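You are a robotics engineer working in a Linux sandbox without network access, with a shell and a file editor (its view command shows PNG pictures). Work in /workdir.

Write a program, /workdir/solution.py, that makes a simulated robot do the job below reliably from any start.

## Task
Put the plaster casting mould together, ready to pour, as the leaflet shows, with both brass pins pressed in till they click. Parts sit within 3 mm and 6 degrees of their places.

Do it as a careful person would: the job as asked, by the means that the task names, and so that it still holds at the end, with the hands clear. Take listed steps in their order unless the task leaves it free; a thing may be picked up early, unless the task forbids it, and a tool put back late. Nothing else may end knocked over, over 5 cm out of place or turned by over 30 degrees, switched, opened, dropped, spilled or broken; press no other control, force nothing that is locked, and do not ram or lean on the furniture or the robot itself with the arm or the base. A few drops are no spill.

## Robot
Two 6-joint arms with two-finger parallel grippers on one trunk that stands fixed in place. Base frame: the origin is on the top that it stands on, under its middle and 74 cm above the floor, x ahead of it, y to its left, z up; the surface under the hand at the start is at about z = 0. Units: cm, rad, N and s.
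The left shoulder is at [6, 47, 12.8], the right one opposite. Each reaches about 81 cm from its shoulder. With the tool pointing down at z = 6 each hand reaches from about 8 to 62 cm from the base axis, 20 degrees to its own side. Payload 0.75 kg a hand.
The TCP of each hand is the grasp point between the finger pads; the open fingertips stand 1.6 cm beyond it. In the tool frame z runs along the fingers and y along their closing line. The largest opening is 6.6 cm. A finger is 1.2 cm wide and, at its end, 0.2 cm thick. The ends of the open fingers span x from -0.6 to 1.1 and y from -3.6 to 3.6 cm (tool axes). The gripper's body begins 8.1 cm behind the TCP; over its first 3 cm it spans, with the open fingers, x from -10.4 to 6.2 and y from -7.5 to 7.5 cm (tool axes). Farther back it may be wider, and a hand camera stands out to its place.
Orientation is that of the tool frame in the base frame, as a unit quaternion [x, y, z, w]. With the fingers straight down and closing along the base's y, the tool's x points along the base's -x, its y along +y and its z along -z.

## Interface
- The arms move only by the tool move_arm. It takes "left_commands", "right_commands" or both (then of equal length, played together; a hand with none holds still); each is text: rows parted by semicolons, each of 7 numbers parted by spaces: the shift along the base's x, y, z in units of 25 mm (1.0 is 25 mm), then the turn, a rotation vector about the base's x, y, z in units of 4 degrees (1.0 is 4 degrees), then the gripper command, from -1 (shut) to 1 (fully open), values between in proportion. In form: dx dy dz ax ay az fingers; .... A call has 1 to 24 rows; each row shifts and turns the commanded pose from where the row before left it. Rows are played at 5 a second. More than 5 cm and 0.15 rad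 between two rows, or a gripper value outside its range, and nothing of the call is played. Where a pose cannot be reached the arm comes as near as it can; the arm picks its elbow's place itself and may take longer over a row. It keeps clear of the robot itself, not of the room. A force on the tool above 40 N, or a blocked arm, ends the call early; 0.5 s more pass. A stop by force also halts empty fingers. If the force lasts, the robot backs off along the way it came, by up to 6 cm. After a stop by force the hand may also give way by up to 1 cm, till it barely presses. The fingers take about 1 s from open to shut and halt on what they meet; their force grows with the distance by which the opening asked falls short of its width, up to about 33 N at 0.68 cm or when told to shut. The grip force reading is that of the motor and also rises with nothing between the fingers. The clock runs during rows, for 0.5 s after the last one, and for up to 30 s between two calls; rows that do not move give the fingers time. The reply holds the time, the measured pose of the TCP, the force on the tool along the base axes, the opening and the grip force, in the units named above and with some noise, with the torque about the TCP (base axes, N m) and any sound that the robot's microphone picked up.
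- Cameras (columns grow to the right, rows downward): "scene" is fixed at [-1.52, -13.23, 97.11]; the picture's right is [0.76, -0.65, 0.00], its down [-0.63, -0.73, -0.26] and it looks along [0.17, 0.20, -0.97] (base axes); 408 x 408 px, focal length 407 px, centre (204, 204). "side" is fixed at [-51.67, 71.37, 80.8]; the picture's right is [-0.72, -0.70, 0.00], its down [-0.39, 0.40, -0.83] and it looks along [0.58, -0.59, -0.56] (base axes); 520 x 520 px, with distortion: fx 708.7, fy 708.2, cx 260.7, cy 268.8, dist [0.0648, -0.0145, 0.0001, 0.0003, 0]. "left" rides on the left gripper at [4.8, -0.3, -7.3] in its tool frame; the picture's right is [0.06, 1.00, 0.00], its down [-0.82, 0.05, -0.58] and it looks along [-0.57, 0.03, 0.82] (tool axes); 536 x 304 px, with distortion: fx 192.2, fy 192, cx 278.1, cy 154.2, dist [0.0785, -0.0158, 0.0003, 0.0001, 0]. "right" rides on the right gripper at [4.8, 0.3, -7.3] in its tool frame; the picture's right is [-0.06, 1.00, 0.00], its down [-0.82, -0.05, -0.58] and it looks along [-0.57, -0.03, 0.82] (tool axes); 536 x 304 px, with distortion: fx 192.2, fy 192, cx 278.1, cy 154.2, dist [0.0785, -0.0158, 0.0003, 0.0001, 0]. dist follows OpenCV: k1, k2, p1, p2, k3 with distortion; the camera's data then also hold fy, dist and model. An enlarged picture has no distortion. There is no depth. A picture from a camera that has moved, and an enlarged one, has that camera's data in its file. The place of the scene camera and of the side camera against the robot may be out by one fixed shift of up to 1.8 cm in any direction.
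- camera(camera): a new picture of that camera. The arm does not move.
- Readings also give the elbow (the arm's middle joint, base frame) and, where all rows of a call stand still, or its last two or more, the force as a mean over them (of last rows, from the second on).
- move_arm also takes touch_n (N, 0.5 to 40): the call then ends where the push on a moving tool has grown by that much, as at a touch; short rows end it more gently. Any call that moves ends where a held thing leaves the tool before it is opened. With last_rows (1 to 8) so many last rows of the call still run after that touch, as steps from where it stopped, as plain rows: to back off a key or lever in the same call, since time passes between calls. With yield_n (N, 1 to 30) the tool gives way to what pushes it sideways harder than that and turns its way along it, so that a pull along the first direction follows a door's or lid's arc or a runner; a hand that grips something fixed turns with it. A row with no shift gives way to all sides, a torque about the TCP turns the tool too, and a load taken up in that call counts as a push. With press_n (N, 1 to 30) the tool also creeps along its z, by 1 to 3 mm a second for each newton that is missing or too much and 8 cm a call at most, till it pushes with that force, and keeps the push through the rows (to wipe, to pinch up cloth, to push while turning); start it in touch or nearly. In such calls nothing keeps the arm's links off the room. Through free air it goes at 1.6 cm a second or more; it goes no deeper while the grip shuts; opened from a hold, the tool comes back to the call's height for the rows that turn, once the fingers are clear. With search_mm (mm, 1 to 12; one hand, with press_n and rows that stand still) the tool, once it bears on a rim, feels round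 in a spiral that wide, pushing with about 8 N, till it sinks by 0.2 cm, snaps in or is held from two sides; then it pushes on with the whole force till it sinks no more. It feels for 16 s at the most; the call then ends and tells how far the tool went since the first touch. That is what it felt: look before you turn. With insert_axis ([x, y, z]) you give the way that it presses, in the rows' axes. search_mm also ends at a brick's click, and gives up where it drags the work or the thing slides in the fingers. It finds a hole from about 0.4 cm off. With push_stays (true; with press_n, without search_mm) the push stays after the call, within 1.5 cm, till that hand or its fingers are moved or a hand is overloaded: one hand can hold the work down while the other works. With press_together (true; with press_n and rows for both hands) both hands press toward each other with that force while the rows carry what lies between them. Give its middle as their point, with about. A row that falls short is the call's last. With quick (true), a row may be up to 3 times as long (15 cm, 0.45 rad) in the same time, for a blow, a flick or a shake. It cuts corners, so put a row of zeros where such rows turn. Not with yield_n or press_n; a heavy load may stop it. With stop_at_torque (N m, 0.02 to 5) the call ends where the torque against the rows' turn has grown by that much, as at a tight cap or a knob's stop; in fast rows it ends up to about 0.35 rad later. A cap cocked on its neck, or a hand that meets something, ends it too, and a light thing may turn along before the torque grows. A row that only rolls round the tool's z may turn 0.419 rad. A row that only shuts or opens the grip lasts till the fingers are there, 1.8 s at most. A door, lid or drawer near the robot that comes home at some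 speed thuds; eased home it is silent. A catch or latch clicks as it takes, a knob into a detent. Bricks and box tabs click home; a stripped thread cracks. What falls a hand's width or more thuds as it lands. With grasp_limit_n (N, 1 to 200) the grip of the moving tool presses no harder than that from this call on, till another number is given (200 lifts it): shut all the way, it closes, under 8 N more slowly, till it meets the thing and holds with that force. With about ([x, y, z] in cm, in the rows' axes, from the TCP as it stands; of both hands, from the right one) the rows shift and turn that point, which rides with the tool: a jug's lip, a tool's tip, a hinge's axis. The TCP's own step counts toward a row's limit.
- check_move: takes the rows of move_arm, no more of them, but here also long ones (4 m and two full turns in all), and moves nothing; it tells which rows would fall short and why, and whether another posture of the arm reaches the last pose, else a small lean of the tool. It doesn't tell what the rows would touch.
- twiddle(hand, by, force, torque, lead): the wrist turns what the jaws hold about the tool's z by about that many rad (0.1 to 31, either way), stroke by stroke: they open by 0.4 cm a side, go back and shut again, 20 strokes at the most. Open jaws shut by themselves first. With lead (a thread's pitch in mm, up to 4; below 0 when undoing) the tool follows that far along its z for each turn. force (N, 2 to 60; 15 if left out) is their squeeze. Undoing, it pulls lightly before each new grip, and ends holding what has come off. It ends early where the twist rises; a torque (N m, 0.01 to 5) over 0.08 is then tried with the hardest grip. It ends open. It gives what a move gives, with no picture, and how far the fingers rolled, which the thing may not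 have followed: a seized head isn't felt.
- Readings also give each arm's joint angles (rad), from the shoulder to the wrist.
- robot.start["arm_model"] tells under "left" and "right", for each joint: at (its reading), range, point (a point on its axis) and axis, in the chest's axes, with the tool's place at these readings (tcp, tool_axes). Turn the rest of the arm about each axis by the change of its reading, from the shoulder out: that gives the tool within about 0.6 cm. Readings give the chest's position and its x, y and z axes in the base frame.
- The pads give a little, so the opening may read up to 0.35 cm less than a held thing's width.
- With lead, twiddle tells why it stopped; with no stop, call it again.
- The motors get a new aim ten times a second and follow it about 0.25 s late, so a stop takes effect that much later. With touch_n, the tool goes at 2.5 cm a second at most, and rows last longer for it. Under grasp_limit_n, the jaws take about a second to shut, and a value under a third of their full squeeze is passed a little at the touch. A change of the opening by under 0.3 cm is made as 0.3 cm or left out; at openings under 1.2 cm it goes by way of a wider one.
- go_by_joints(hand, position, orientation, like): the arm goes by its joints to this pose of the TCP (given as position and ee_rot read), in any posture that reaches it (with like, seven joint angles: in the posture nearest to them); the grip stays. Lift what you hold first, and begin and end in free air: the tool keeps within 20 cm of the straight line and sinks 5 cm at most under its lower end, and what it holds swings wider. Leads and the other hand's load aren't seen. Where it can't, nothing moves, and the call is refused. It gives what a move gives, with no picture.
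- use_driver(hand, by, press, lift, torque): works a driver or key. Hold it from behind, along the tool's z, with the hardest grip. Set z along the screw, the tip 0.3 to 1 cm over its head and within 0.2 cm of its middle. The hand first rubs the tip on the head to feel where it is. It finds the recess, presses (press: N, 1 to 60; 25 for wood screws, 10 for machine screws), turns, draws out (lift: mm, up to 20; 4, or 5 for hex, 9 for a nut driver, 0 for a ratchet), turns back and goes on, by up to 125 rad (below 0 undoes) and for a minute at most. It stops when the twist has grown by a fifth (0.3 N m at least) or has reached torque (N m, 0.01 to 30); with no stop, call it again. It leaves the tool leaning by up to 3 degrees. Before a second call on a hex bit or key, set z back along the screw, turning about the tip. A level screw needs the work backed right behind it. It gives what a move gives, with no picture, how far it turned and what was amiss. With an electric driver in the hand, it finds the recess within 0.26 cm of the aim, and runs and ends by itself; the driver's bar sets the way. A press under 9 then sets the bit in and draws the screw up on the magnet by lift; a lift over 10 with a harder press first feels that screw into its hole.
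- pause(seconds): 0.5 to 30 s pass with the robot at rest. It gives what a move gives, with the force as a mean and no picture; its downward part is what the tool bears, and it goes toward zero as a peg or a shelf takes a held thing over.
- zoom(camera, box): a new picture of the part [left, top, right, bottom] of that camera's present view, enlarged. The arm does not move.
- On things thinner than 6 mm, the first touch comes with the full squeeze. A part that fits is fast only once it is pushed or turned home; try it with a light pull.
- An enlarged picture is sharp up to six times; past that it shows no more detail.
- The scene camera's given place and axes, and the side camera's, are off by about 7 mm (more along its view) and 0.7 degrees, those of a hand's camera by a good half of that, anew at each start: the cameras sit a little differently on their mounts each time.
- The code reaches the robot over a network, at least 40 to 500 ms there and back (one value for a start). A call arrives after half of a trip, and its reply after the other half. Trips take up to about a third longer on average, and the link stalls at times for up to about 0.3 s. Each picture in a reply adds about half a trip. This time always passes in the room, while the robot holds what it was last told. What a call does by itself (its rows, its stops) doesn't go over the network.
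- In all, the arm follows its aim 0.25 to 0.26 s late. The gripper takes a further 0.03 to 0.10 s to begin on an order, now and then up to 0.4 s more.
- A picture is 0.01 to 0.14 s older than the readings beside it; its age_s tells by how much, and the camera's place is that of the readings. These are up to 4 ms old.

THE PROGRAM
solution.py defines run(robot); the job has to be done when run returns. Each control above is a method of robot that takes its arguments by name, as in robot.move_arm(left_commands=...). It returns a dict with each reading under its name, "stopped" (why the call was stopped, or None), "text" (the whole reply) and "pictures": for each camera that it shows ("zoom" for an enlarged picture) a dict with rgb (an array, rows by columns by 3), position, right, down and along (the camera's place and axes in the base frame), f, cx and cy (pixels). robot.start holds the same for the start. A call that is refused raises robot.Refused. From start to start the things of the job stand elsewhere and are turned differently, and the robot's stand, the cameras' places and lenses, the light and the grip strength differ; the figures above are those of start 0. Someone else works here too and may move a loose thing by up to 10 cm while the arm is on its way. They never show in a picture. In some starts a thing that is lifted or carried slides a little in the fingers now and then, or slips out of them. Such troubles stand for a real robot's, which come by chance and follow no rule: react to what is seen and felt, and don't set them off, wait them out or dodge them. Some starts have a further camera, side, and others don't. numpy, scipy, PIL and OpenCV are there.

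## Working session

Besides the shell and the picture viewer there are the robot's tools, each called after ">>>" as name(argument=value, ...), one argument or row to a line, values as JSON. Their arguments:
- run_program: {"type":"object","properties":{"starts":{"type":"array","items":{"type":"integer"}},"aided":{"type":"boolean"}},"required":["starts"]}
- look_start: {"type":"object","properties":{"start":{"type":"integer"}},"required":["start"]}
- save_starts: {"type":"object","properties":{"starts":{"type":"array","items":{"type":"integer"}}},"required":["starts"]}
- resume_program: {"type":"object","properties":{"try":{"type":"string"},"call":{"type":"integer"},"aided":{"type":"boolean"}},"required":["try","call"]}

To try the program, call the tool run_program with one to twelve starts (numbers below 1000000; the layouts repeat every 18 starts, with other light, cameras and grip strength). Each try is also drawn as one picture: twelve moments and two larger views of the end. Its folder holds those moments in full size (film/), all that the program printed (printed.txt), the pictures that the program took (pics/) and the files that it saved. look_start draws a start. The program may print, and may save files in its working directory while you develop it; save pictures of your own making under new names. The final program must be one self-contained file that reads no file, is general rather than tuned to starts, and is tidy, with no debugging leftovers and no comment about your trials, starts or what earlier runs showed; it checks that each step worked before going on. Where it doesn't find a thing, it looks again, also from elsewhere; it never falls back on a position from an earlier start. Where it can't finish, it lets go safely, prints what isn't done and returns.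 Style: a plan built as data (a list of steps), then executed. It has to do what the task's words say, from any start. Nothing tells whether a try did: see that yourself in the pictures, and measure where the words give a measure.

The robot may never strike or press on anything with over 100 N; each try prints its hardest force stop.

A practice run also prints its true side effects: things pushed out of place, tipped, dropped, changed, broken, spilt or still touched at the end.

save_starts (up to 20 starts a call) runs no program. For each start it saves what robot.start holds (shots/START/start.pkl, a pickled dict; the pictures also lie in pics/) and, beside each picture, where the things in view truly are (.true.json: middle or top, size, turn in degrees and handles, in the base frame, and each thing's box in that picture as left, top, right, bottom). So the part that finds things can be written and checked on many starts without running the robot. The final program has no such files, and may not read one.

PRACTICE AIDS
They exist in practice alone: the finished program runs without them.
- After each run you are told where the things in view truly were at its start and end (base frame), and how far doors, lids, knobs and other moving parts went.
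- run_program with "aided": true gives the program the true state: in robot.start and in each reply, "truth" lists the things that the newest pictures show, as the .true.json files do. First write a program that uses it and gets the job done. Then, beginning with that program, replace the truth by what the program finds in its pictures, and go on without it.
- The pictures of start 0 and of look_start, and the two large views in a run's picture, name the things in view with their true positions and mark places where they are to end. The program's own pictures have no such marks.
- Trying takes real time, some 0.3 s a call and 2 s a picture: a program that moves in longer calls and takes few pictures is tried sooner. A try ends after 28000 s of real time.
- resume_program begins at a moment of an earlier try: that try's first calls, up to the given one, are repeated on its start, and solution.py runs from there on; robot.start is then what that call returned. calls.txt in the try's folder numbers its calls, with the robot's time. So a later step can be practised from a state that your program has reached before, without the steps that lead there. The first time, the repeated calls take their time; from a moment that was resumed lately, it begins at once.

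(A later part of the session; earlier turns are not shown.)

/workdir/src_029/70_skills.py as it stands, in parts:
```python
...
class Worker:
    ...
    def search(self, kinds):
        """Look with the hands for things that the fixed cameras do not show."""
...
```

View /workdir/w/a.png

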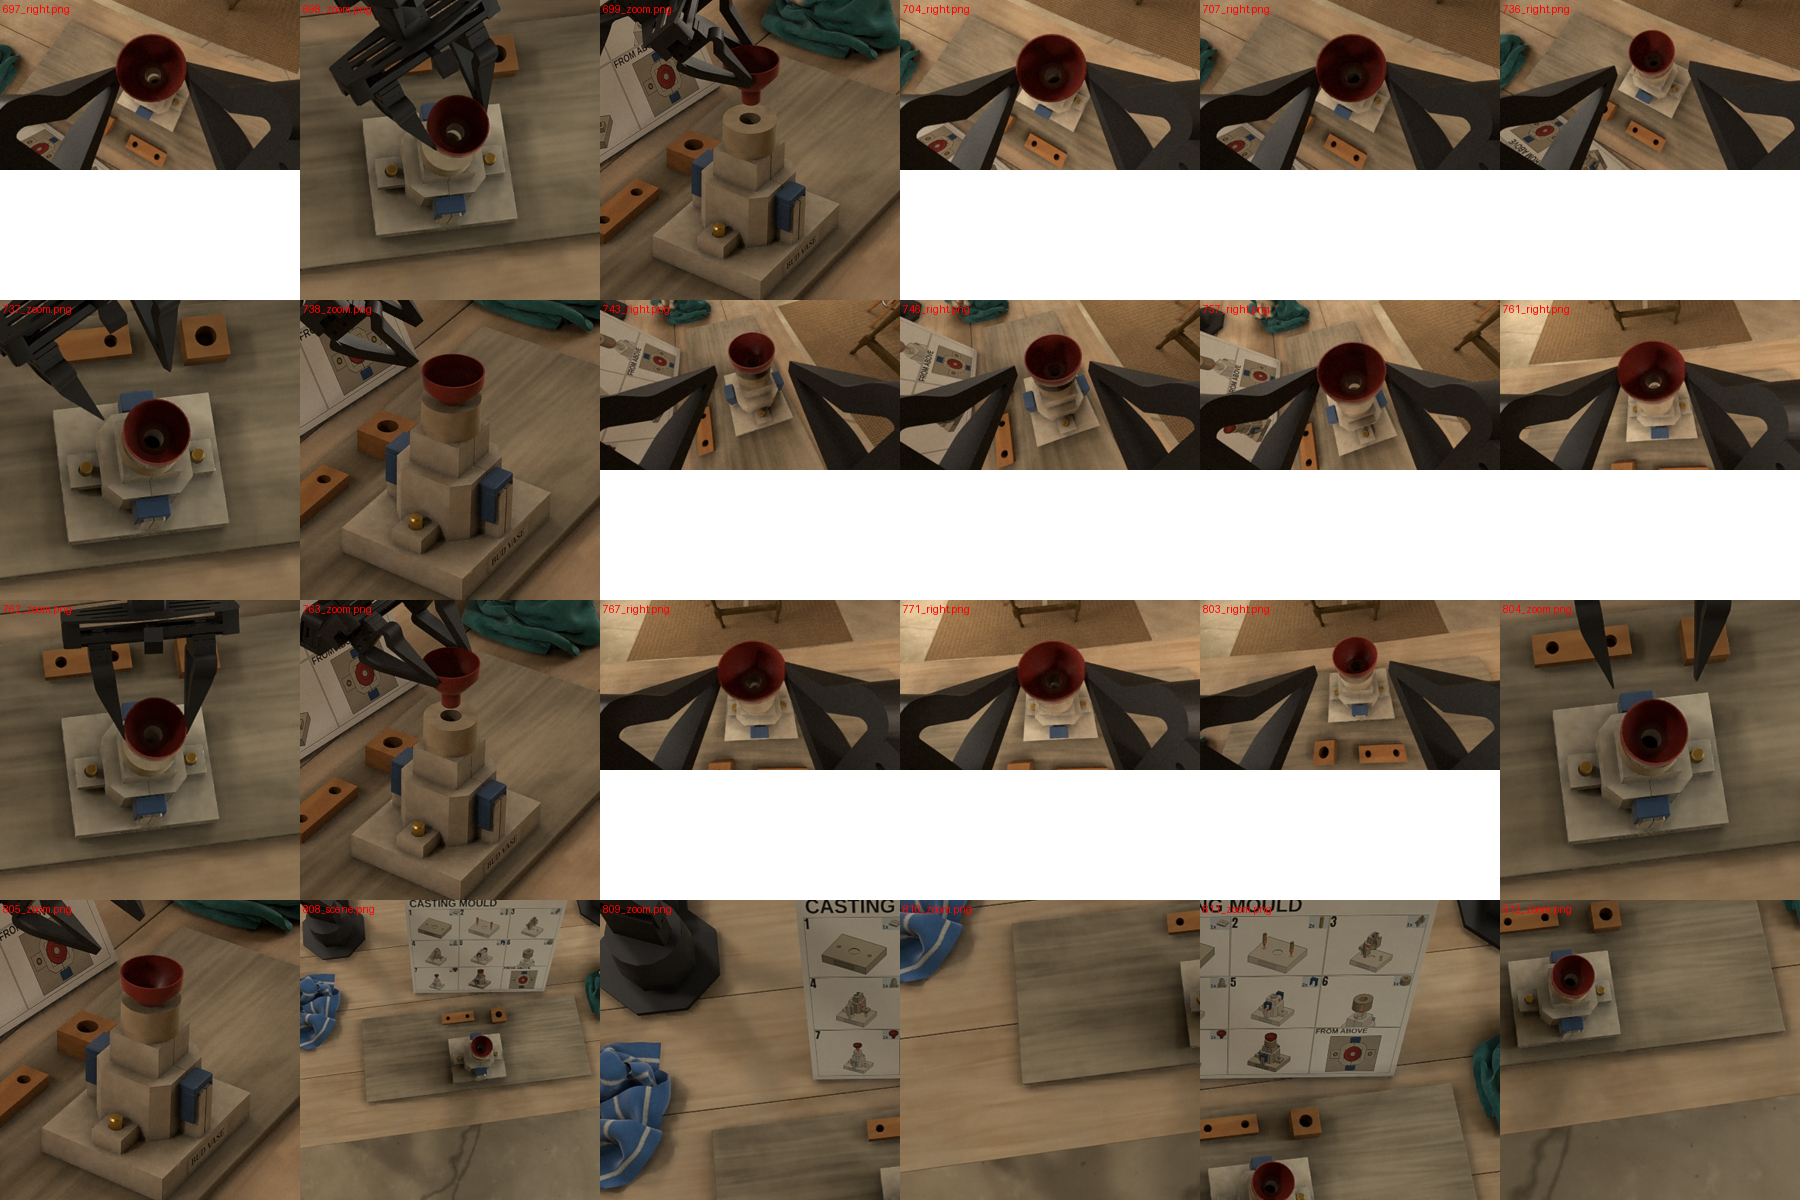

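```bash
cd /workdir; cat > w/sits.py <<'E'
import re,glob,sys,numpy as np
np.set_printoptions(precision=2,suppress=True)
rows={}
for f in sorted(sum([glob.glob(f'runs/{p}*/log.txt') for p in sys.argv[1:]],[])):
    side=bool(glob.glob(f.replace('log.txt','pics/000_side.png')))
    for l in open(f):
        m=re.search(r'^\s*(\d+).*SITS (.*?) \[(.*?)\] ([\d.]+)deg TRUE \[(.*?)\]',l)
        if m:
            b=np.array(m[3].split(),float); t=np.array(m[5].split(),float)
            rows.setdefault(m[2].split()[-1],[]).append((f.split('/')[1],int(m[1]),b,t,side,float(m[4])))
for k,r in rows.items():
  for side in (True,False):
    rr=[x for x in r if x[4]==side and np.abs(x[3]).max()<6]
    if not rr: continue
    B=np.array([x[2] for x in rr]);T=np.array([x[3] for x in rr])
    print(k,'side' if side else 'noside',len(rr),'err mean',(T-B).mean(0),'sd',(T-B).std(0),'slope',[(round(np.polyfit(B[:,i],T[:,i],1)[0],2)) for i in (0,1)],'true rms',np.sqrt((T**2).mean(0)),'bel rms',np.sqrt((B**2).mean(0)))
  for x in r:
    if np.linalg.norm((x[3]-x[2])[:2])>1.8 and np.abs(x[3]).max()<6: print('    ',x)
E
python3 w/sits.py 02[3-8]; cat src/40_arm.py
```

```text
pin side 177 err mean [-0.02  0.04 -0.09] sd [0.35 0.56 0.31] slope [np.float64(0.71), np.float64(0.43)] true rms [0.39 0.55 2.94] bel rms [0.25 0.27 3.15]
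half side 112 err mean [-0.08 -0.   -0.1 ] sd [0.51 0.55 0.2 ] slope [np.float64(0.75), np.float64(0.91)] true rms [0.69 0.77 0.  ] bel rms [0.66 0.61 0.22]
     ('024_start215', 396, array([ 0.9, -0.2,  0.3]), array([ 1., -2., -0.]), True, 0.4)
clamp side 146 err mean [-0.02  0.04  0.41] sd [1.46 0.76 0.57] slope [np.float64(0.28), np.float64(0.86)] true rms [1.07 1.58 0.69] bel rms [1.66 1.63 0.37]
clamp noside 5 err mean [-0.28 -0.08  1.52] sd [0.68 0.37 0.23] slope [np.float64(2.06), np.float64(0.71)] true rms [2.49 0.45 1.  ] bel rms [1.99 0.37 0.57]
     ('024_start210', 457, array([ 1. , -1.9, -0. ]), array([ 3., -2.,  0.]), True, 0.3)
     ('025_start229', 604, array([ 4.7, -0.8, -2. ]), array([2., 1., 1.]), True, 9.3)
     ('026_start233', 627, array([-0.9, -0. ,  0.5]), array([-1., -2.,  0.]), True, 0.9)
     ('027_start241', 654, array([ 0.7,  0.3, -0.1]), array([-1.,  1.,  0.]), True, 1.2)
     ('027_start247', 464, array([16.8,  1. ,  0. ]), array([1., 2., 0.]), True, 6.4)
collar side 56 err mean [ 0.01  0.08 -0.55] sd [0.6  0.58 0.52] slope [np.float64(0.96), np.float64(0.9)] true rms [1.   0.86 0.78] bel rms [0.83 0.69 0.2 ]
collar noside 1 err mean [ 0.5 -0.8  0.3] sd [0. 0. 0.] slope [np.float64(1.0), np.float64(-0.0)] true rms [1. 0. 0.] bel rms [0.5 0.8 0.3]
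funnel side 67 err mean [ 0.02 -0.09 -0.64] sd [0.63 0.78 0.26] slope [np.float64(0.88), np.float64(1.1)] true rms [1.3  1.33 0.  ] bel rms [1.28 0.98 0.69]
funnel noside 1 err mean [-0.3 -1.7 -0.2] sd [0. 0. 0.] slope [np.float64(0.71), np.float64(-0.0)] true rms [1. 0. 0.] bel rms [0.7 1.7 0.2]
     ('023_start208', 573, array([-1.4, -1.1,  0.6]), array([-0., -3., -0.]), True, 0.3)
     ('023_start209', 670, array([ 1.5, -0.9,  0.3]), array([ 1., -3., -0.]), True, 0.6)
     ('025_start226', 770, array([-0.3,  0.3,  0.7]), array([-0., -2., -0.]), True, 0.5)
     ('026_start235', 778, array([-0.5, -1.1,  0.9]), array([ 0., -3., -0.]), True, 0.2)


# ------------------------------------------------------------------ what is known of where things are

class Trouble(Exception):
    """Something did not go as meant."""


class GiveUp(Exception):
    """Going on would do more harm than good."""


def carry_twist(pose):
    """The matrix that takes a twist in a frame's own axes to one about the origin."""
    rot = pose[:3, :3]
    return np.block([[rot, np.cross(pose[:3, 3], rot.T).T], [np.zeros((3, 3)), rot]])


class Belief:
    """One Kalman filter over the errors of all cameras, joints and things, six to a node."""

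    def __init__(self):
        self.nodes, self.covariance = [], np.zeros((0, 0))

    def add(self, node, covariance):
        node.belief, node.slot, node.prior = self, slice(6 * len(self.nodes), 6 * len(self.nodes) + 6), covariance
        self.nodes.append(node)
        self.covariance = np.pad(self.covariance, (0, 6))
        self.covariance[node.slot, node.slot] = covariance
        return node

    def slopes(self, node, about, seen_from=None):
        """How the errors twist a node about a point, relative to another node or to the room."""
        slopes = np.zeros((6, len(self.covariance)))
        for sign, link in ((1, node), (-1, seen_from)):
            while link is not None:
                slopes[:, link.slot] += sign * link.twists()
                link = link.parent
        return carry_twist(shift(-np.asarray(about))) @ slopes

    def doubt(self, slopes):
        return slopes @ self.covariance @ slopes.T

    def restate(self, node, slopes):
        """Let a node's errors be from now on these sums of the present ones."""
        change = np.eye(len(self.covariance))
        change[node.slot] = slopes
        self.covariance = change @ self.covariance @ change.T

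    def absorb(self, slopes, before, mean, after):
        """Take in that a quantity, with covariance `before`, has turned out as `mean` with covariance `after`."""
        gain = self.covariance @ slopes.T @ np.linalg.inv(before)
        self.covariance -= gain @ (before - after) @ gain.T
        self.covariance = (self.covariance + self.covariance.T) / 2
        for node in self.nodes:
            node.correct(gain[node.slot] @ mean)

    @contextmanager
    def on_trial(self):
        """Take back all that has been learnt meanwhile if trouble shows it to be unsound."""
        covariance, states = self.covariance.copy(), [(node, getattr(node, node.state)) for node in self.nodes]
        try:
            yield
        except Trouble:
            self.covariance = covariance
            for node, state in states:
                setattr(node, node.state, state)
            raise

    def measure(self, slopes, values, noise):
        noise = np.diag(np.broadcast_to(noise, len(values)) ** 2.0)
        self.absorb(slopes, self.doubt(slopes) + noise, values, np.zeros_like(noise))


class Node:
    """A frame whose pose is estimated, in the room or riding on a parent."""
    state = "local"

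    def __init__(self, local, parent=None):
        self.local, self.parent = local, parent

    @property
    def pose(self):
        return self.local if self.parent is None else self.parent.pose @ self.local

    def twists(self):
        return carry_twist(self.pose)

    def correct(self, error):
        self.local = self.local @ twisted(error, np.zeros(3))

    def loosen(self, covariance, at):
        """Allow that it has moved by a twist about the origin of frame `at`, in that frame's axes."""
        into = carry_twist(inverse(self.pose) @ at)
        self.belief.covariance[self.slot, self.slot] += into @ covariance @ into.T

    def ride_on(self, parent):
        pose = self.pose
        self.belief.restate(self, carry_twist(inverse(pose)) @ self.belief.slopes(self, np.zeros(3), parent))
        self.parent, self.local = parent, pose if parent is None else inverse(parent.pose) @ pose

    def fix(self, local):
        """Take the frame to be at a pose on its parent for certain."""
        self.belief.restate(self, np.zeros((6, len(self.belief.covariance))))
        self.local = local

    def displace(self, motion):
        """Move the frame by a known motion in its own axes."""
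        self.belief.restate(self, carry_twist(inverse(motion)) @ np.eye(len(self.belief.covariance))[self.slot])
        self.local = self.local @ motion


# ------------------------------------------------------------------ the arms

JOINT_AXES = (2, 1, 1, 2, 1, 2)
JOINT_STEPS = np.array([(0, 0, 0), (0, 0, 0), (5.955, 0, 30), (0, 0, 20), (0, 0, 10), (0, 0, 20)])
JOINT_RANGE = np.array([(-1.05, 1.32), (-1.2, 1.15), (0.5, 2.95), (-2.95, 2.95), (0.28, 2.12), (-2.97, 2.97)])
JOINT_ENDS = np.array([(-1.1, 1.36), (-1.25, 1.19), (0.34, 3.0), (-3.0, 3.0), (0.18, 2.16), (-3.01, 3.01)])
PARKED = np.array([-0.45, 0.0, 1.2, 0.0, 1.94, -0.45])
PLAY = np.array([5, 11, 7, 1.6, 1.6, 3]) * 1e-3
SAG = np.array([0, -15, -9, 0, 0, 0]) * 1e-3
LEAD_RANGE = np.array([(-30, -45, -70, -35, -35, -55), (30, 15, 20, 35, 35, 55)]) * 1e-3
STIFFNESS = np.array([70, 220, 200, 35, 70, 10]) * 100.0


class Arm:
    """An arm with soft joints. `q` is what its motors read, `aim` what they are told, `offsets` their errors.

    `leads` tells how far its aim must lead each joint before it moves, backward and forward.
    """
    state, parent = "offsets", None

    def __init__(self, robot, name):
        self.robot, self.name = robot, name
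        side = 1 if name == "right" else -1
        self.signs = np.array([side, 1, 1, side, 1, side])
        self.shoulder = np.array([6, -47 * side, 12.8])
        self.offsets, self.leads, self.ways = np.zeros(6), SAG + np.outer((-1, 1), PLAY), np.zeros(6)
        self.jaws, self.held, self.grasp, self.clicks = 1.0, None, None, 0
        self.calibrated, self.astray = False, False
        self.tried, self.barred, self.outlooks, self.tips = [], [], [], []
        self.read(robot.start)
        self.aim = self.q

    def frames(self, q):
        """The frame after each joint; the last one is the tool's."""
        angles = q * self.signs
        frames, pose = [], shift(self.shoulder)
        for k, axis in enumerate(JOINT_AXES):
            step = np.tile(shift(JOINT_STEPS[k]), angles.shape[:-1] + (1, 1))
            a, b = (axis + 1) % 3, (axis + 2) % 3
            step[..., a, a] = step[..., b, b] = np.cos(angles[..., k])
            step[..., b, a] = np.sin(angles[..., k])
            step[..., a, b] = -step[..., b, a]
            pose = pose @ step
            frames.append(pose)
        return frames

    def solve(self, poses):
        """The joint angles that put the tool at poses."""
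        wrist = poses[..., :3, 3] - 20 * poses[..., :3, 2] - self.shoulder
        upper, crook = np.hypot(5.955, 30), np.arctan2(5.955, 30)
        bend = np.arccos(np.clip((np.sum(wrist ** 2, -1) - upper ** 2 - 900) / (60 * upper), -1, 1))
        lean = (np.arctan2(np.hypot(wrist[..., 0], wrist[..., 1]), wrist[..., 2])
                - np.arctan2(30 * np.sin(bend), upper + 30 * np.cos(bend)))
        q = np.zeros(poses.shape[:-2] + (6,))
        q[..., 0] = np.arctan2(wrist[..., 1], wrist[..., 0]) * self.signs[0]
        q[..., 1], q[..., 2] = lean - crook, bend + crook
        rot = inverse(self.frames(q)[2]) @ poses
        q[..., 3] = np.arctan2(rot[..., 1, 2], rot[..., 0, 2]) * self.signs[3]
        q[..., 4] = np.arccos(np.clip(rot[..., 2, 2], -1, 1))
        q[..., 5] = np.arctan2(rot[..., 2, 1], -rot[..., 2, 0]) * self.signs[5]
        return q

    def readings_at(self, poses):
        return self.solve(poses) - self.offsets

    def pose_at(self, q):
        return self.frames(q + self.offsets)[5]

    @property
    def pose(self):
        return self.pose_at(self.q)

    def twists(self):
        frames = self.frames(self.q + self.offsets)
        return np.array([carry_twist(f)[:, 3 + axis] for f, axis in zip(frames, JOINT_AXES)]).T * self.signs

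    def correct(self, error):
        self.offsets = self.offsets + error

    def loosen(self, angles):
        self.belief.covariance[self.slot, self.slot] += np.diag(np.broadcast_to(angles, 6) ** 2)

    def fingers(self, shapes):
        return [(shape, self.pose @ shift(0, side * self.width / 2, 0)) for shape, side in zip(shapes, SIDES)]

    def read(self, reply):
        pose = self.frames(np.delete(reply[f"{self.name}_joint angles"], 2))[5]
        pose[:3, 3] = reply[f"{self.name}_position"]
        self.q, self.width = self.solve(pose), reply[f"{self.name}_gripper_width"]
        self.force = np.array(reply.get(f"{self.name}_mean force", reply[f"{self.name}_ft_force"]))
        self.clicks += any(sound in reply["text"] for sound in ("click", "snap"))

    def send(self, aims, rest=2):
        """Play a row for each of the joint aims, then some that stand still."""
        aims = np.array([self.aim, *aims])
        legs = [np.linspace(a, b, 2 + int(size / 1.35))[1:] for a, b, size in zip(aims, aims[1:], self.row_sizes(aims))]
        aims = np.vstack([aims[:1], *legs, np.tile(aims[-1], (rest, 1))])
        self.loosen(np.sqrt(np.abs(np.diff(aims, axis=0)).sum()) * np.array([4, 4, 4, 8, 8, 8]) * 1e-4)
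        while len(aims) > 1:
            poses = self.frames(aims[:25])[5]
            rows = np.c_[np.diff(poses[:, :3, 3], axis=0) / 2.5, rotvec_of(poses[1:] @ inverse(poses[:-1])) / (4 * DEG)]
            text = ";".join(" ".join(f"{value:.5f}" for value in (*row, self.jaws)) for row in rows)
            reply = self.robot.move_arm(**{f"{self.name}_commands": text})
            self.read(reply)
            self.aim, aims = aims[len(rows)], aims[24:]
            fell_short = "out of reach" in reply["text"] or np.abs(self.aim - self.q).max() > 0.25
            if reply["stopped"] or fell_short:
                self.aim, self.astray = self.q, True
                self.barred += [self.q] * (not reply["stopped"])
                raise Trouble(f"the {self.name} arm was stopped: {reply['stopped'] or 'it fell short'}")

    def row_sizes(self, q):
        """How many rows at full pace it takes from each posture to the next."""
        poses = self.frames(q)[5]
        cosines = (np.sum(poses[1:, :3, :3] * poses[:-1, :3, :3], axis=(1, 2)) - 1) / 2
        return np.max([np.linalg.norm(np.diff(poses[:, :3, 3], axis=0), axis=1) / 3.2,
                       np.arccos(np.clip(cosines, -1, 1)) / 0.1, np.abs(np.diff(q, axis=0)).max(1) / 0.12], axis=0)

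    def paced(self, corners, pace):
        """Joint angles, one set a row, along straight legs between corners, starting and ending gently."""
        fine = np.vstack([np.linspace(a, b, 20) for a, b in zip(corners[:-1], corners[1:])])
        covered = np.r_[0, np.cumsum(self.row_sizes(fine))] / pace
        rows = np.arange(int(covered[-1]) + 1 + 2 * (covered[-1] > 1))
        shares = np.cumsum(np.minimum(np.minimum(rows + 1, len(rows) - rows), 3))
        return np.array([np.interp(shares / shares[-1] * covered[-1], covered, joint) for joint in fine.T]).T

    def follow(self, corners, pace=1.0):
        """Pass through joint readings in free air, and learn from the end how far the aims must lead."""
        start, anchor, ways, aims = self.q, self.q, np.zeros(6), []
        for q in self.paced([start, *corners], pace):
            going = np.abs(q - anchor) > 0.0007
            ways, anchor = np.where(going, np.sign(q - anchor), ways), np.where(going, q, anchor)
            aims.append(q + self.lead(ways))
        self.send(aims)
        error, went = self.aim - self.q - self.lead(ways), self.q - start
        if np.abs(went).max() > 0.15:
            self.leads += error * (ways != 0)
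        else:
            self.leads += [ways < 0, ways > 0] * np.where(went * ways > 0.001, 0.6, 1.0) * error
        play = np.clip((self.leads[1] - self.leads[0]) / 2, 0.3 * PLAY, 2 * PLAY)
        self.leads = np.clip(self.leads.mean(0), *LEAD_RANGE) + np.outer((-1, 1), play)
        self.ways = np.where(ways != 0, ways, self.ways)

    def lead(self, ways):
        """By how much the aims must lead the joints to move them in these directions, or to leave them at rest."""
        return np.select([ways < 0, ways > 0], self.leads, np.clip(self.aim - self.q, *self.leads))

    def glide(self, pose, pace=0.5):
        """Move the tool along a straight line."""
        start = self.pose
        shares = np.linspace(0, 1, 2 + int(gap(start, pose)[0]))[1:]
        corners = self.readings_at(np.array([blend(start, pose, share) for share in shares]))
        if np.abs(np.diff([self.q, *corners], axis=0)).max() > 0.5 or posture_room(corners, JOINT_ENDS).min() < 0:
            self.barred.append(self.q)
            raise Trouble(f"the {self.name} arm cannot go straight there")
        self.follow(corners, pace)

    def slopes_at(self, point):
        """How each joint shifts and turns a point that rides on the tool."""
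        return carry_twist(shift(-moved(self.pose, point))) @ self.twists()

    def settle(self, pose, within, point=TIP):
        """Bring the tool to a pose, trimming with as few joints as will do, since each that moves may overshoot."""
        leads, distances = self.leads.copy(), []
        if gap(pose, self.pose)[0] > 0.3 or gap(pose, self.pose)[1] > 0.03:
            self.glide(pose)
        weights = 1 / np.array([within, within, 1.5 * within, *[0.008 + within / 15] * 3])
        for _ in range(8):
            miss = weights * np.r_[moved(pose, point) - moved(self.pose, point), rotvec_of(pose @ inverse(self.pose))]
            if miss @ miss < 1.5:
                return
            distances.append(np.linalg.norm(miss[:3] / weights[:3]))
            if len(distances) > 4 and min(distances[-4:]) > max(0.4, 2 * within):
                self.leads = leads
                self.ease()
                raise Trouble(f"something is in the way of the {self.name} hand")
            slopes, used = weights[:, None] * self.slopes_at(point), grid(*[(0, 1)] * 6)[1:]
            steps = np.linalg.pinv(slopes * used[:, None]) @ miss
            risks = used * np.where(steps * self.ways > 0, 0.0006, 0.0016) * np.linalg.norm(slopes, axis=0)
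            misses = np.sum((steps @ slopes.T - miss) ** 2 + risks ** 2, axis=1)
            if misses.min() > 0.9 * miss @ miss:
                return
            self.follow([self.q + steps[misses.argmin()]])

    def push(self, way, depth, limit, point=TIP, bearing=0.0):
        """Go along a direction by `depth`, or till a click, or till a force of `limit` gets the tool no farther.

        It bears down meanwhile with a force of `bearing`, tells how far it went, and leaves the arm at ease.
        """
        start, first, gone, force, clicks = self.pose, self.q, 0.0, 0.0, self.clicks
        ways = self.readings_at(shift(min(depth, 1.0) * way) @ start) - first
        lead, slopes = self.lead(ways * (np.abs(ways) > 0.001)), self.slopes_at(point)[:3]
        notch = np.clip(0.25 / np.linalg.norm(slopes @ (way @ slopes / STIFFNESS)), limit / 11, 3.0)
        while gone < depth - 0.07 and force <= limit and self.clicks == clicks and np.linalg.norm(self.force) < 34:
            ahead = self.readings_at(shift(min(gone + 0.22, depth) * way) @ start)
            self.send([ahead + lead + (force * way - bearing * Z) @ slopes / STIFFNESS])
            before, gone = gone, way @ (moved(self.pose, point) - moved(start, point))
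            force = max(force + notch * (gone - before < 0.06) - notch * (gone - before > 0.3), 0.0)
        if force or bearing:
            self.ease()
        return gone

    def ease(self):
        self.send(self.paced([self.aim, self.q + self.leads.mean(0)], 0.5))

    def set_jaws(self, opening):
        jaws = 2 * min(opening, WIDEST) / WIDEST - 1
        if abs(jaws - self.jaws) > 0.01:
            self.jaws = jaws
            self.send([], rest=4)

    def take_over(self, rise):
        """Rise by the joints, so that their aims are known from here on."""
        aim = np.clip(self.readings_at(shift(0, 0, rise) @ self.pose), *JOINT_RANGE.T)
        pose = self.frames(aim)[5]
        self.read(self.robot.go_by_joints(hand=self.name, position=pose[:3, 3].tolist(),
                                          orientation=Rotation.from_matrix(pose[:3, :3]).as_quat().tolist(),
                                          like=np.insert(aim, 2, 0).tolist()))
        self.aim, self.astray, self.leads = aim, False, SAG + np.outer((-1, 1), PLAY)


def posture_room(q, ranges=JOINT_RANGE):
    """How far each posture is from the nearest end of a joint's range: by default, of the range that is planned in."""
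    return np.minimum(q - ranges[:, 0], ranges[:, 1] - q).min(-1)/workdir/w/sits.py:16: RankWarning: Polyfit may be poorly conditioned
  print(k,'side' if side else 'noside',len(rr),'err mean',(T-B).mean(0),'sd',(T-B).std(0),'slope',[(round(np.polyfit(B[:,i],T[:,i],1)[0],2)) for i in (0,1)],'true rms',np.sqrt((T**2).mean(0)),'bel rms',np.sqrt((B**2).mean(0)))
/workdir/w/sits.py:16: RankWarning: Polyfit may be poorly conditioned
  print(k,'side' if side else 'noside',len(rr),'err mean',(T-B).mean(0),'sd',(T-B).std(0),'slope',[(round(np.polyfit(B[:,i],T[:,i],1)[0],2)) for i in (0,1)],'true rms',np.sqrt((T**2).mean(0)),'bel rms',np.sqrt((B**2).mean(0)))
/workdir/w/sits.py:16: RankWarning: Polyfit may be poorly conditioned
  print(k,'side' if side else 'noside',len(rr),'err mean',(T-B).mean(0),'sd',(T-B).std(0),'slope',[(round(np.polyfit(B[:,i],T[:,i],1)[0],2)) for i in (0,1)],'true rms',np.sqrt((T**2).mean(0)),'bel rms',np.sqrt((B**2).mean(0)))
/workdir/w/sits.py:16: RankWarning: Polyfit may be poorly conditioned
  print(k,'side' if side else 'noside',len(rr),'err mean',(T-B).mean(0),'sd',(T-B).std(0),'slope',[(round(np.polyfit(B[:,i],T[:,i],1)[0],2)) for i in (0,1)],'true rms',np.sqrt((T**2).mean(0)),'bel rms',np.sqrt((B**2).mean(0)))
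```

```bash
cd /workdir; for r in 027_start248 027_start249 027_start258 026_start235; do echo == $r; awk '/> put .*G\(/{buf=""} {buf=buf"\n"$0} /SITS funnel/{print buf}' runs/$r/log.txt | grep -E "put|settle|HELD|push|SITS|funnel" | cut -c1-420; done
```

```text
== 027_start248
 686 1229.8   > put left G([55.7  -7.97 14.75])
 689 1238.8     o237 left funnel True q0.80 seen1.00 d1 mm [-0.6 -0.  -0.1] deg [-0.  -0.   2.5] sd [0.7 0.7 0.1]
 690 1238.8     o240 scene funnel True q0.77 seen1.00 d1 mm [-0.   0.5  0.1] deg [-0.3 -0.3 -0.5] sd [0.3 0.3 0.7]
 691 1238.8     o243 side funnel True q0.89 seen1.00 d1 mm [0.  0.1 0.4] deg [-0.3  0.  -0.4] sd [0.4 0.6 0.5]
 692 1243.5     settle 1 calls miss mm [ 0.5 -0.6 -0.2] 0.5deg
 693 1245.7     settle 1 calls miss mm [0.4 0.2 0.2] 0.2deg
 694 1245.7     o244 left funnel True q0.79 seen1.00 d0 mm [-0.   0.3 -0.1] deg [ 0.1  0.  -0.6] sd [0.6 0.5 0.1]
 703 1259.6     settle 9 calls miss mm [ 0.7 -0.1  1. ] 0.5deg
 704 1259.6     o245 left funnel True q0.79 seen1.00 d0 mm [-0.3 -0.1  0. ] deg [0.1 0.  1.3] sd [0.6 0.5 0.1]
 712 1272.2     settle 8 calls miss mm [-0.8 -0.1 -1.1] 1.4deg
 712 1272.2     HELD funnel left true-believed [ 0.   0.2 -0.7] ray [ 0.66 -0.73 -0.18] closing [0.78 0.62 0.01] tilt 1 vs 1.2 axis [-0.02  0.    1.  ]
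 725 1290.7     push 2.74 lim 5 -> 0.15  1,0,-0.5|11,-12,1 -0,0,-0.1|5,-5,-1 -1,2,-1.4|-1,1,-3 -1,2,-0.7|-1,1,-2 -1,2,-0.3|4,-4,-0 -1,2,-1.2|1,-1,-1 -1,2,-1.0|-1,1,-1 -1,2,-0.7|0,-0,-1 -1,1,-1.5|7,-7,3 -1,1,-1.5|6,-7,2 -1,1,-1.6|7,-6,3 -2,3,-1.5|-8,9,-2 -3,2,0.7|-6,7,-3
 727 1294.2     settle 1 calls miss mm [0.2 0.1 0.1] 0.4deg
 728 1294.2     o246 left funnel True q0.80 seen1.00 d0 mm [-0.2 -0.  -0. ] deg [ 0.  -0.1  0.6] sd [0.5 0.5 0.1]
 730 1298.1     settle 2 calls miss mm [ 0.9 -0.2  0.4] 0.2deg
 731 1298.1     o247 left funnel True q0.80 seen1.00 d0 mm [-0.3 -0.1 -0. ] deg [ 0.  -0.1  1. ] sd [0.5 0.5 0.1]
 739 1310.7     settle 8 calls miss mm [-0.   0.7  4.9] 0.8deg
 739 1310.7     HELD funnel left true-believed [ 0.1  0.3 -0.6] ray [ 0.62 -0.76 -0.18] closing [ 0.81  0.59 -0.  ] tilt 0 vs 0.8 axis [-0.01  0.01  1.  ]
 752 1329.7     push 3.34 lim 5 -> -1.17  1,1,-0.7|12,-11,2 1,1,-0.3|3,-4,-2 -0,1,-1.0|3,-3,-1 0,1,2.2|-4,3,-3 0,1,2.6|-1,1,-2 0,1,4.7|-6,5,-3 -1,1,8.5|-6,6,-2 -1,2,8.5|-6,5,-3 -0,3,11.4|-6,6,-2 -2,3,10.6|-9,9,-3 -1,3,11.0|-4,4,-1 -1,2,11.7|1,-2,2 -1,0,13.1|1,-1,-1
 757 1338.3     settle 4 calls miss mm [-0.2 -1.   0.9] 0.5deg
 758 1338.3     o248 left funnel True q0.79 seen1.00 d0 mm [-0.3 -0.1 -0. ] deg [ 0.  -0.   0.9] sd [0.5 0.5 0.1]
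 767 1352.4     settle 9 calls miss mm [ 0.7  0.3 -1.2] 0.3deg
 768 1352.4     o249 left funnel True q0.80 seen1.00 d0 mm [ 0.   0.1 -0. ] deg [-0.  -0.1 -0.5] sd [0.5 0.5 0.1]
 776 1364.9     settle 8 calls miss mm [ 0.6 -0.8  6.7] 1.6deg
 776 1364.9     HELD funnel left true-believed [ 0.4  0.3 -0.4] ray [ 0.61 -0.77 -0.17] closing [ 0.82  0.57 -0.  ] tilt 1 vs 1.6 axis [-0.02  0.02  1.  ]
 798 1396.2     push 3.52 lim 5 -> 3.00  1,-1,0.1|11,-11,2 1,-1,-1.3|11,-10,1 1,-1,-0.8|6,-7,0 0,0,1.8|-5,5,-3 1,-0,2.5|7,-7,2 -1,0,0.8|0,-1,-1 -1,0,1.0|-1,1,-1 -1,2,-5.6|1,-1,-1 0,1,-11.2|8,-9,2 -1,0,-19.6|12,-12,1 -0,-0,-21.0|10,-10,2 -0,0,-26.3|9,-9,0 0,-0,-26.4|10,-10,1 -0,-1,-26.7|7,-7,0 -0,-0,-29.7|9,-10,1 -0,1,-29.6|6,-6,0 -0,0,-29.8|2,-3,1 -0,0,-29.8|8,-8,3 -0,0,-29.8|9,-9,4 -0,1,-29.8|0,-0,2 -2,1,-30.0|-4,3,
 801 1403.2     > inspect left funnel@[55.7 -7.8 17.2]
 802 1403.2       o251 left funnel True q0.81 seen0.89 d1 mm [0.4 0.6 0.2] deg [ 0.1 -0.   0.1] sd [0.6 0.6 0.3]
 802 1403.2       identify funnel [56.3 -8.7 16.8] 0.60
 803 1403.2       o253 scene funnel True q0.81 seen0.90 d3 mm [-0.6  1.2  0.3] deg [-0.1 -0.2  0.1] sd [0.3 0.3 0.7]
 804 1403.2       o255 side funnel True q0.90 seen0.90 d2 mm [0.4 0.2 0.3] deg [-0.3 -0.  -0.2] sd [0.3 0.5 0.5]
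 804 1403.2     SITS funnel [ 1.4 -0.4  0.8] 0.3deg TRUE [ 2. -0. -0.] t0 footerr [-0.  0. -0.]
== 027_start249
1033 1944.8   > put left G([55.3  -8.92 14.73])
1037 1960.6     o401 left funnel True q0.80 seen1.00 d1 mm [ 0.2 -0.1  0.2] deg [-0.2  0.1  0.2] sd [0.4 0.4 0.2]
1038 1960.6     o408 scene funnel True q0.74 seen1.00 d2 mm [ 0.2 -0.7 -0.5] deg [-0.1 -0.  -0. ] sd [0.3 0.2 0.6]
1039 1960.6     o410 side funnel True q0.87 seen0.92 d1 mm [ 0.3  0.  -0.4] deg [ 0.   0.1 -0.1] sd [0.3 0.4 0.5]
1042 1967.5     settle 3 calls miss mm [-1.9 -0.7  1.5] 0.1deg
1046 1973.0     settle 4 calls miss mm [-0.6 -0.6  0. ] 0.7deg
1047 1973.0     o411 left funnel True q0.80 seen1.00 d0 mm [0.1 0.  0.2] deg [-0.1  0.1  0. ] sd [0.3 0.3 0.2]
1051 1979.8     settle 4 calls miss mm [ 0.  -0.7  0. ] 0.6deg
1052 1979.8     o416 left funnel True q0.80 seen1.00 d0 mm [0.1 0.  0.1] deg [-0.  0. -0.] sd [0.3 0.3 0.2]
1052 1979.8     settle 0 calls miss mm [-0.  -0.8  0.2] 0.6deg
1052 1979.8     HELD funnel left true-believed [-0.4 -0.1 -0.9] ray [ 0.19 -0.8  -0.57] closing [-0.98 -0.22 -0.01] tilt 0 vs 0.4 axis [-0.   -0.01  1.  ]
1073 2010.8     push 2.87 lim 5 -> 2.29  -0,-0,-2.8|-3,2,1 -0,-1,-3.1|-2,2,2 -0,-1,-3.2|2,-1,1 0,-0,-6.2|-3,3,1 0,-0,-6.7|-3,3,1 0,-1,-11.8|-6,6,1 1,-1,-11.2|1,0,2 1,-1,-12.0|1,-0,2 0,-1,-16.3|2,-2,1 0,-1,-16.8|-0,-0,2 -0,-1,-19.0|2,-1,2 -1,-0,-21.8|2,-2,2 -1,-0,-22.8|-3,3,3 -1,-1,-22.8|1,-1,3 -1,-1,-22.8|2,-2,3 -1,-1,-22.8|-1,1,5 -1,-1,-22.8|-1,1,6 -1,-1,-22.8|1,-0,6 -1,-1,-22.9|1,-0,8 -1,-1,-22.9|1,-0,8 -1,-0,-22.2
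1076 2017.6     > inspect left funnel@[55.2 -9.  17.3]
1077 2017.6       o426 left funnel True q0.80 seen0.89 d1 mm [-0.9 -0.6  0.5] deg [0.2 0.  0.2] sd [0.4 0.8 0.4]
1077 2017.6       identify funnel [55.4 -9.7 16.8] 0.59
1078 2017.6       o428 scene funnel True q0.82 seen0.89 d2 mm [ 0.4 -0.9 -0.4] deg [-0.   0.1  0. ] sd [0.2 0.3 0.6]
1079 2017.6       o430 side funnel True q0.89 seen0.89 d2 mm [-0.5  0.2  0. ] deg [-0.1 -0.  -0.3] sd [0.3 0.4 0.5]
1079 2017.6     SITS funnel [-1.   0.1  0.2] 0.1deg TRUE [-1.  0. -0.] t0 footerr [-4. -2. -0.]
== 027_start258
 812 1474.3   > put left G([55.92 -7.65 14.76])
 814 1481.0     o282 left funnel True q0.79 seen1.00 d0 mm [-0.2  0.1 -0. ] deg [0.  0.1 0.5] sd [0.7 0.6 0.2]
 815 1481.0     o284 scene funnel True q0.78 seen1.00 d1 mm [ 0.  -0.4  0. ] deg [-0.1 -0.1  0.1] sd [0.2 0.2 0.6]
 816 1481.0     o287 side funnel True q0.77 seen0.28 d1 mm [ 0.3 -0.1 -0. ] deg [ 0.2  0.  -0. ] sd [0.4 0.7 0.4]
 820 1488.7     settle 4 calls miss mm [-0.6  0.1 -0.1] 0.7deg
 824 1494.2     settle 4 calls miss mm [-0.7 -0.5  0.8] 0.3deg
 825 1494.2     o288 left funnel True q0.79 seen1.00 d0 mm [ 0.   0.1 -0.1] deg [-0.   0.   0.2] sd [0.5 0.5 0.2]
 832 1504.8     settle 7 calls miss mm [-0.2  0.1  0. ] 0.6deg
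 833 1504.8     o289 left funnel True q0.78 seen1.00 d0 mm [-0.  0. -0.] deg [0.  0.  0.3] sd [0.5 0.5 0.2]
 833 1504.8     settle 0 calls miss mm [-0.2 -0.   0.2] 0.7deg
 833 1504.8     HELD funnel left true-believed [ 0.  -0.5 -0.9] ray [ 0.67 -0.7  -0.24] closing [ 0.75  0.66 -0.01] tilt 0 vs 0.6 axis [-0.    0.01  1.  ]
 847 1525.0     push 2.87 lim 5 -> 2.23  -0,0,-0.4|5,-7,1 -1,1,-9.8|11,-12,1 -0,1,-16.3|10,-11,1 -0,1,-22.1|10,-12,1 1,-0,-22.2|9,-11,2 1,-0,-22.2|10,-11,3 1,-0,-22.2|5,-6,1 -0,0,-22.1|4,-5,1 0,-0,-22.1|7,-9,5 -0,0,-22.1|-0,-1,1 -0,1,-22.2|1,-2,2 -1,2,-22.3|-2,2,2 -1,2,-22.3|1,-2,4 -1,2,-22.3|-7,7,-2
 850 1531.9     > inspect left funnel@[55.8 -7.5 17.3]
 851 1531.9       o291 left funnel True q0.80 seen0.89 d1 mm [0.4 0.8 0.8] deg [ 0.  -0.1 -0.2] sd [0.6 0.6 0.3]
 851 1531.9       identify funnel [56.7 -8.4 16.8] 0.54
 852 1531.9       o293 scene funnel True q0.82 seen0.90 d7 mm [-1.5  1.6  0.5] deg [-0.1 -0.2  0.1] sd [0.2 0.3 0.6]
 853 1531.9       o295 side funnel True q0.81 seen0.87 d6 mm [ 0.6 -0.  -1. ] deg [ 0.1  0.2 -0.3] sd [0.3 0.4 0.4]
 853 1531.9     SITS funnel [2.5 1.2 0.5] 0.1deg TRUE [ 2.  1. -0.] t0 footerr [5. 0. 0.]
 873 1574.9   > put right G([55.92 -7.63 14.77])
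 877 1590.4     o302 right funnel True q0.77 seen1.00 d1 mm [-0.  -0.3 -0.1] deg [-0.1  0.1 -0.1] sd [0.2 0.2 0.4]
 878 1590.4     o307 scene funnel True q0.77 seen1.00 d1 mm [-0.5  0.3  0.4] deg [-0.1 -0.1 -0.2] sd [0.3 0.2 0.8]
 879 1590.4     o310 side funnel True q0.84 seen1.00 d0 mm [-0.2  0.1  0. ] deg [-0.   0.1  0.1] sd [0.4 0.4 0.4]
 879 1590.4     settle 0 calls miss mm [ 0.1 -0.4  2.3] 0.7deg
 880 1593.7     settle 1 calls miss mm [ 0.  -0.4 -0.1] 0.2deg
 881 1593.7     o311 right funnel True q0.78 seen1.00 d0 mm [ 0.1 -0.2 -0.1] deg [ 0.   0.1 -0.1] sd [0.2 0.1 0.3]
 888 1604.3     settle 7 calls miss mm [-0.3 -0.2 -0.3] 0.3deg
 889 1604.3     o315 right funnel True q0.79 seen1.00 d0 mm [ 0.1 -0.1 -0.1] deg [-0.  0. -0.] sd [0.2 0.1 0.3]
 889 1604.3     settle 0 calls miss mm [-0.4 -0.2 -0.5] 0.3deg
 889 1604.3     HELD funnel right true-believed [ 0.1 -0.  -1.3] ray [ 0.06  0.25 -0.97] closing [ 0.96 -0.29 -0.01] tilt 1 vs 0.2 axis [-0.  0.  1.]
 909 1632.3     push 2.80 lim 5 -> 2.22  0,0,-0.7|10,6,2 -0,0,-0.7|10,5,2 0,0,-3.3|10,6,2 -0,0,-8.7|11,6,2 -0,0,-9.8|11,6,2 -1,-0,-12.7|11,6,2 -0,0,-13.2|10,5,2 -0,0,-16.5|10,6,2 -0,-0,-17.9|11,6,2 -1,-0,-17.8|7,3,1 -1,0,-19.9|10,5,2 -0,0,-21.1|9,5,2 -1,0,-21.0|8,5,2 0,-0,-22.2|6,3,1 1,-0,-22.3|8,4,3 -1,1,-22.1|6,3,2 -1,0,-22.1|7,4,4 -1,0,-22.1|8,4,4 -1,-0,-22.2|4,1,5 -1,-0,-22.1|2,0,-0
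 912 1638.4     > inspect right funnel@[55.7 -7.6 17.2]
 913 1638.4       o322 right funnel True q0.78 seen0.87 d2 mm [-1.4  0.2 -0.2] deg [-0.4  0.1 -0. ] sd [0.3 0.3 0.7]
 913 1638.4       identify funnel [55.8 -7.5 16.8] 0.76
 914 1638.4       o324 scene funnel True q0.83 seen0.90 d3 mm [-0.7 -0.2  0.7] deg [ 0.1 -0.1  0.1] sd [0.2 0.2 0.7]
 915 1638.4       o326 side funnel True q0.83 seen0.89 d3 mm [-0.1 -0.1  0.3] deg [ 0.7 -0.4 -0. ] sd [0.3 0.4 0.4]
 915 1638.4     SITS funnel [0.5 2.2 0.7] 0.6deg TRUE [ 0.  3. -0.] t0 footerr [5. 1. 0.]
== 026_start235
 743 1428.9   > put right G([15.32 -2.6  14.71])
 745 1434.2     o262 right funnel True q0.81 seen1.00 d0 mm [-0.1  0.   0. ] deg [-0.4  0.2  0.1] sd [0.1 0.1 0.3]
 746 1434.2     o266 scene funnel True q0.93 seen0.23 d2 mm [ 0.5 -0.1  0.6] deg [ 0.2  1.1 -0. ] sd [0.5 0.8 0.7]
 747 1434.2     o269 side funnel True q0.89 seen1.00 d5 mm [-0.1 -0.4  0.9] deg [ 1.1 -0.7  0.2] sd [0.3 0.4 0.4]
 748 1437.8     settle 1 calls miss mm [-0.5  0.6 -0.6] 0.2deg
 750 1440.6     settle 2 calls miss mm [-0.3  1.1 -0.2] 0.3deg
 751 1440.6     o270 right funnel True q0.81 seen1.00 d0 mm [-0.1  0.1 -0.1] deg [-0.3 -0.1 -0. ] sd [0.1 0.1 0.3]
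 752 1442.9     settle 1 calls miss mm [0.4 0.3 0.5] 0.2deg
 753 1442.9     o272 right funnel True q0.81 seen1.00 d0 mm [-0.1  0.  -0.1] deg [-0.3 -0.1  0.1] sd [0.1 0.1 0.3]
 753 1442.9     settle 0 calls miss mm [0.4 0.1 0.4] 0.4deg
 753 1442.9     HELD funnel right true-believed [ 1.1 -0.2 -1.2] ray [ 0.11 -0.15 -0.98] closing [0.71 0.7  0.01] tilt 1 vs 0.5 axis [-0.01  0.    1.  ]
 772 1471.0     push 2.89 lim 5 -> 2.27  0,-0,-0.8|2,7,2 0,-0,-1.1|2,7,2 0,-1,-4.1|2,7,2 1,-1,-4.1|1,5,1 1,-1,-6.7|2,7,2 1,-1,-9.1|2,7,2 1,-1,-11.4|1,7,2 1,-1,-13.6|1,7,2 1,-1,-14.8|2,6,2 1,-0,-15.3|2,6,2 1,-1,-16.4|0,4,1 1,-1,-17.6|0,5,2 1,-1,-18.5|1,4,2 1,-1,-19.2|1,4,2 1,-1,-19.8|0,4,2 1,-1,-20.0|1,4,2 1,-2,-22.3|0,5,2 1,-1,-22.7|1,6,7 1,-1,-22.6|-0,1,1
 775 1477.6     > inspect right funnel@[15.4 -2.7 17.2]
 776 1477.6       o277 right funnel True q0.83 seen0.92 d4 mm [ 1.5 -0.6  1.3] deg [-0.1  0.  -0.2] sd [0.2 0.2 0.6]
 776 1477.6       identify funnel [15.4 -2.7 16.8] 0.71
 777 1477.6       o279 scene funnel True q0.75 seen0.66 d3 mm [-0.6 -0.2 -0.6] deg [-0.1 -0.2  0.1] sd [0.3 0.4 0.7]
 778 1477.6       o281 side funnel True q0.89 seen0.90 d1 mm [-0.2 -0.2  0.2] deg [ 0.4 -0.  -0.1] sd [0.3 0.4 0.4]
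 778 1477.6     SITS funnel [-0.5 -1.1  0.9] 0.2deg TRUE [ 0. -3. -0.] t0 footerr [ 4. -1. -0.]
```

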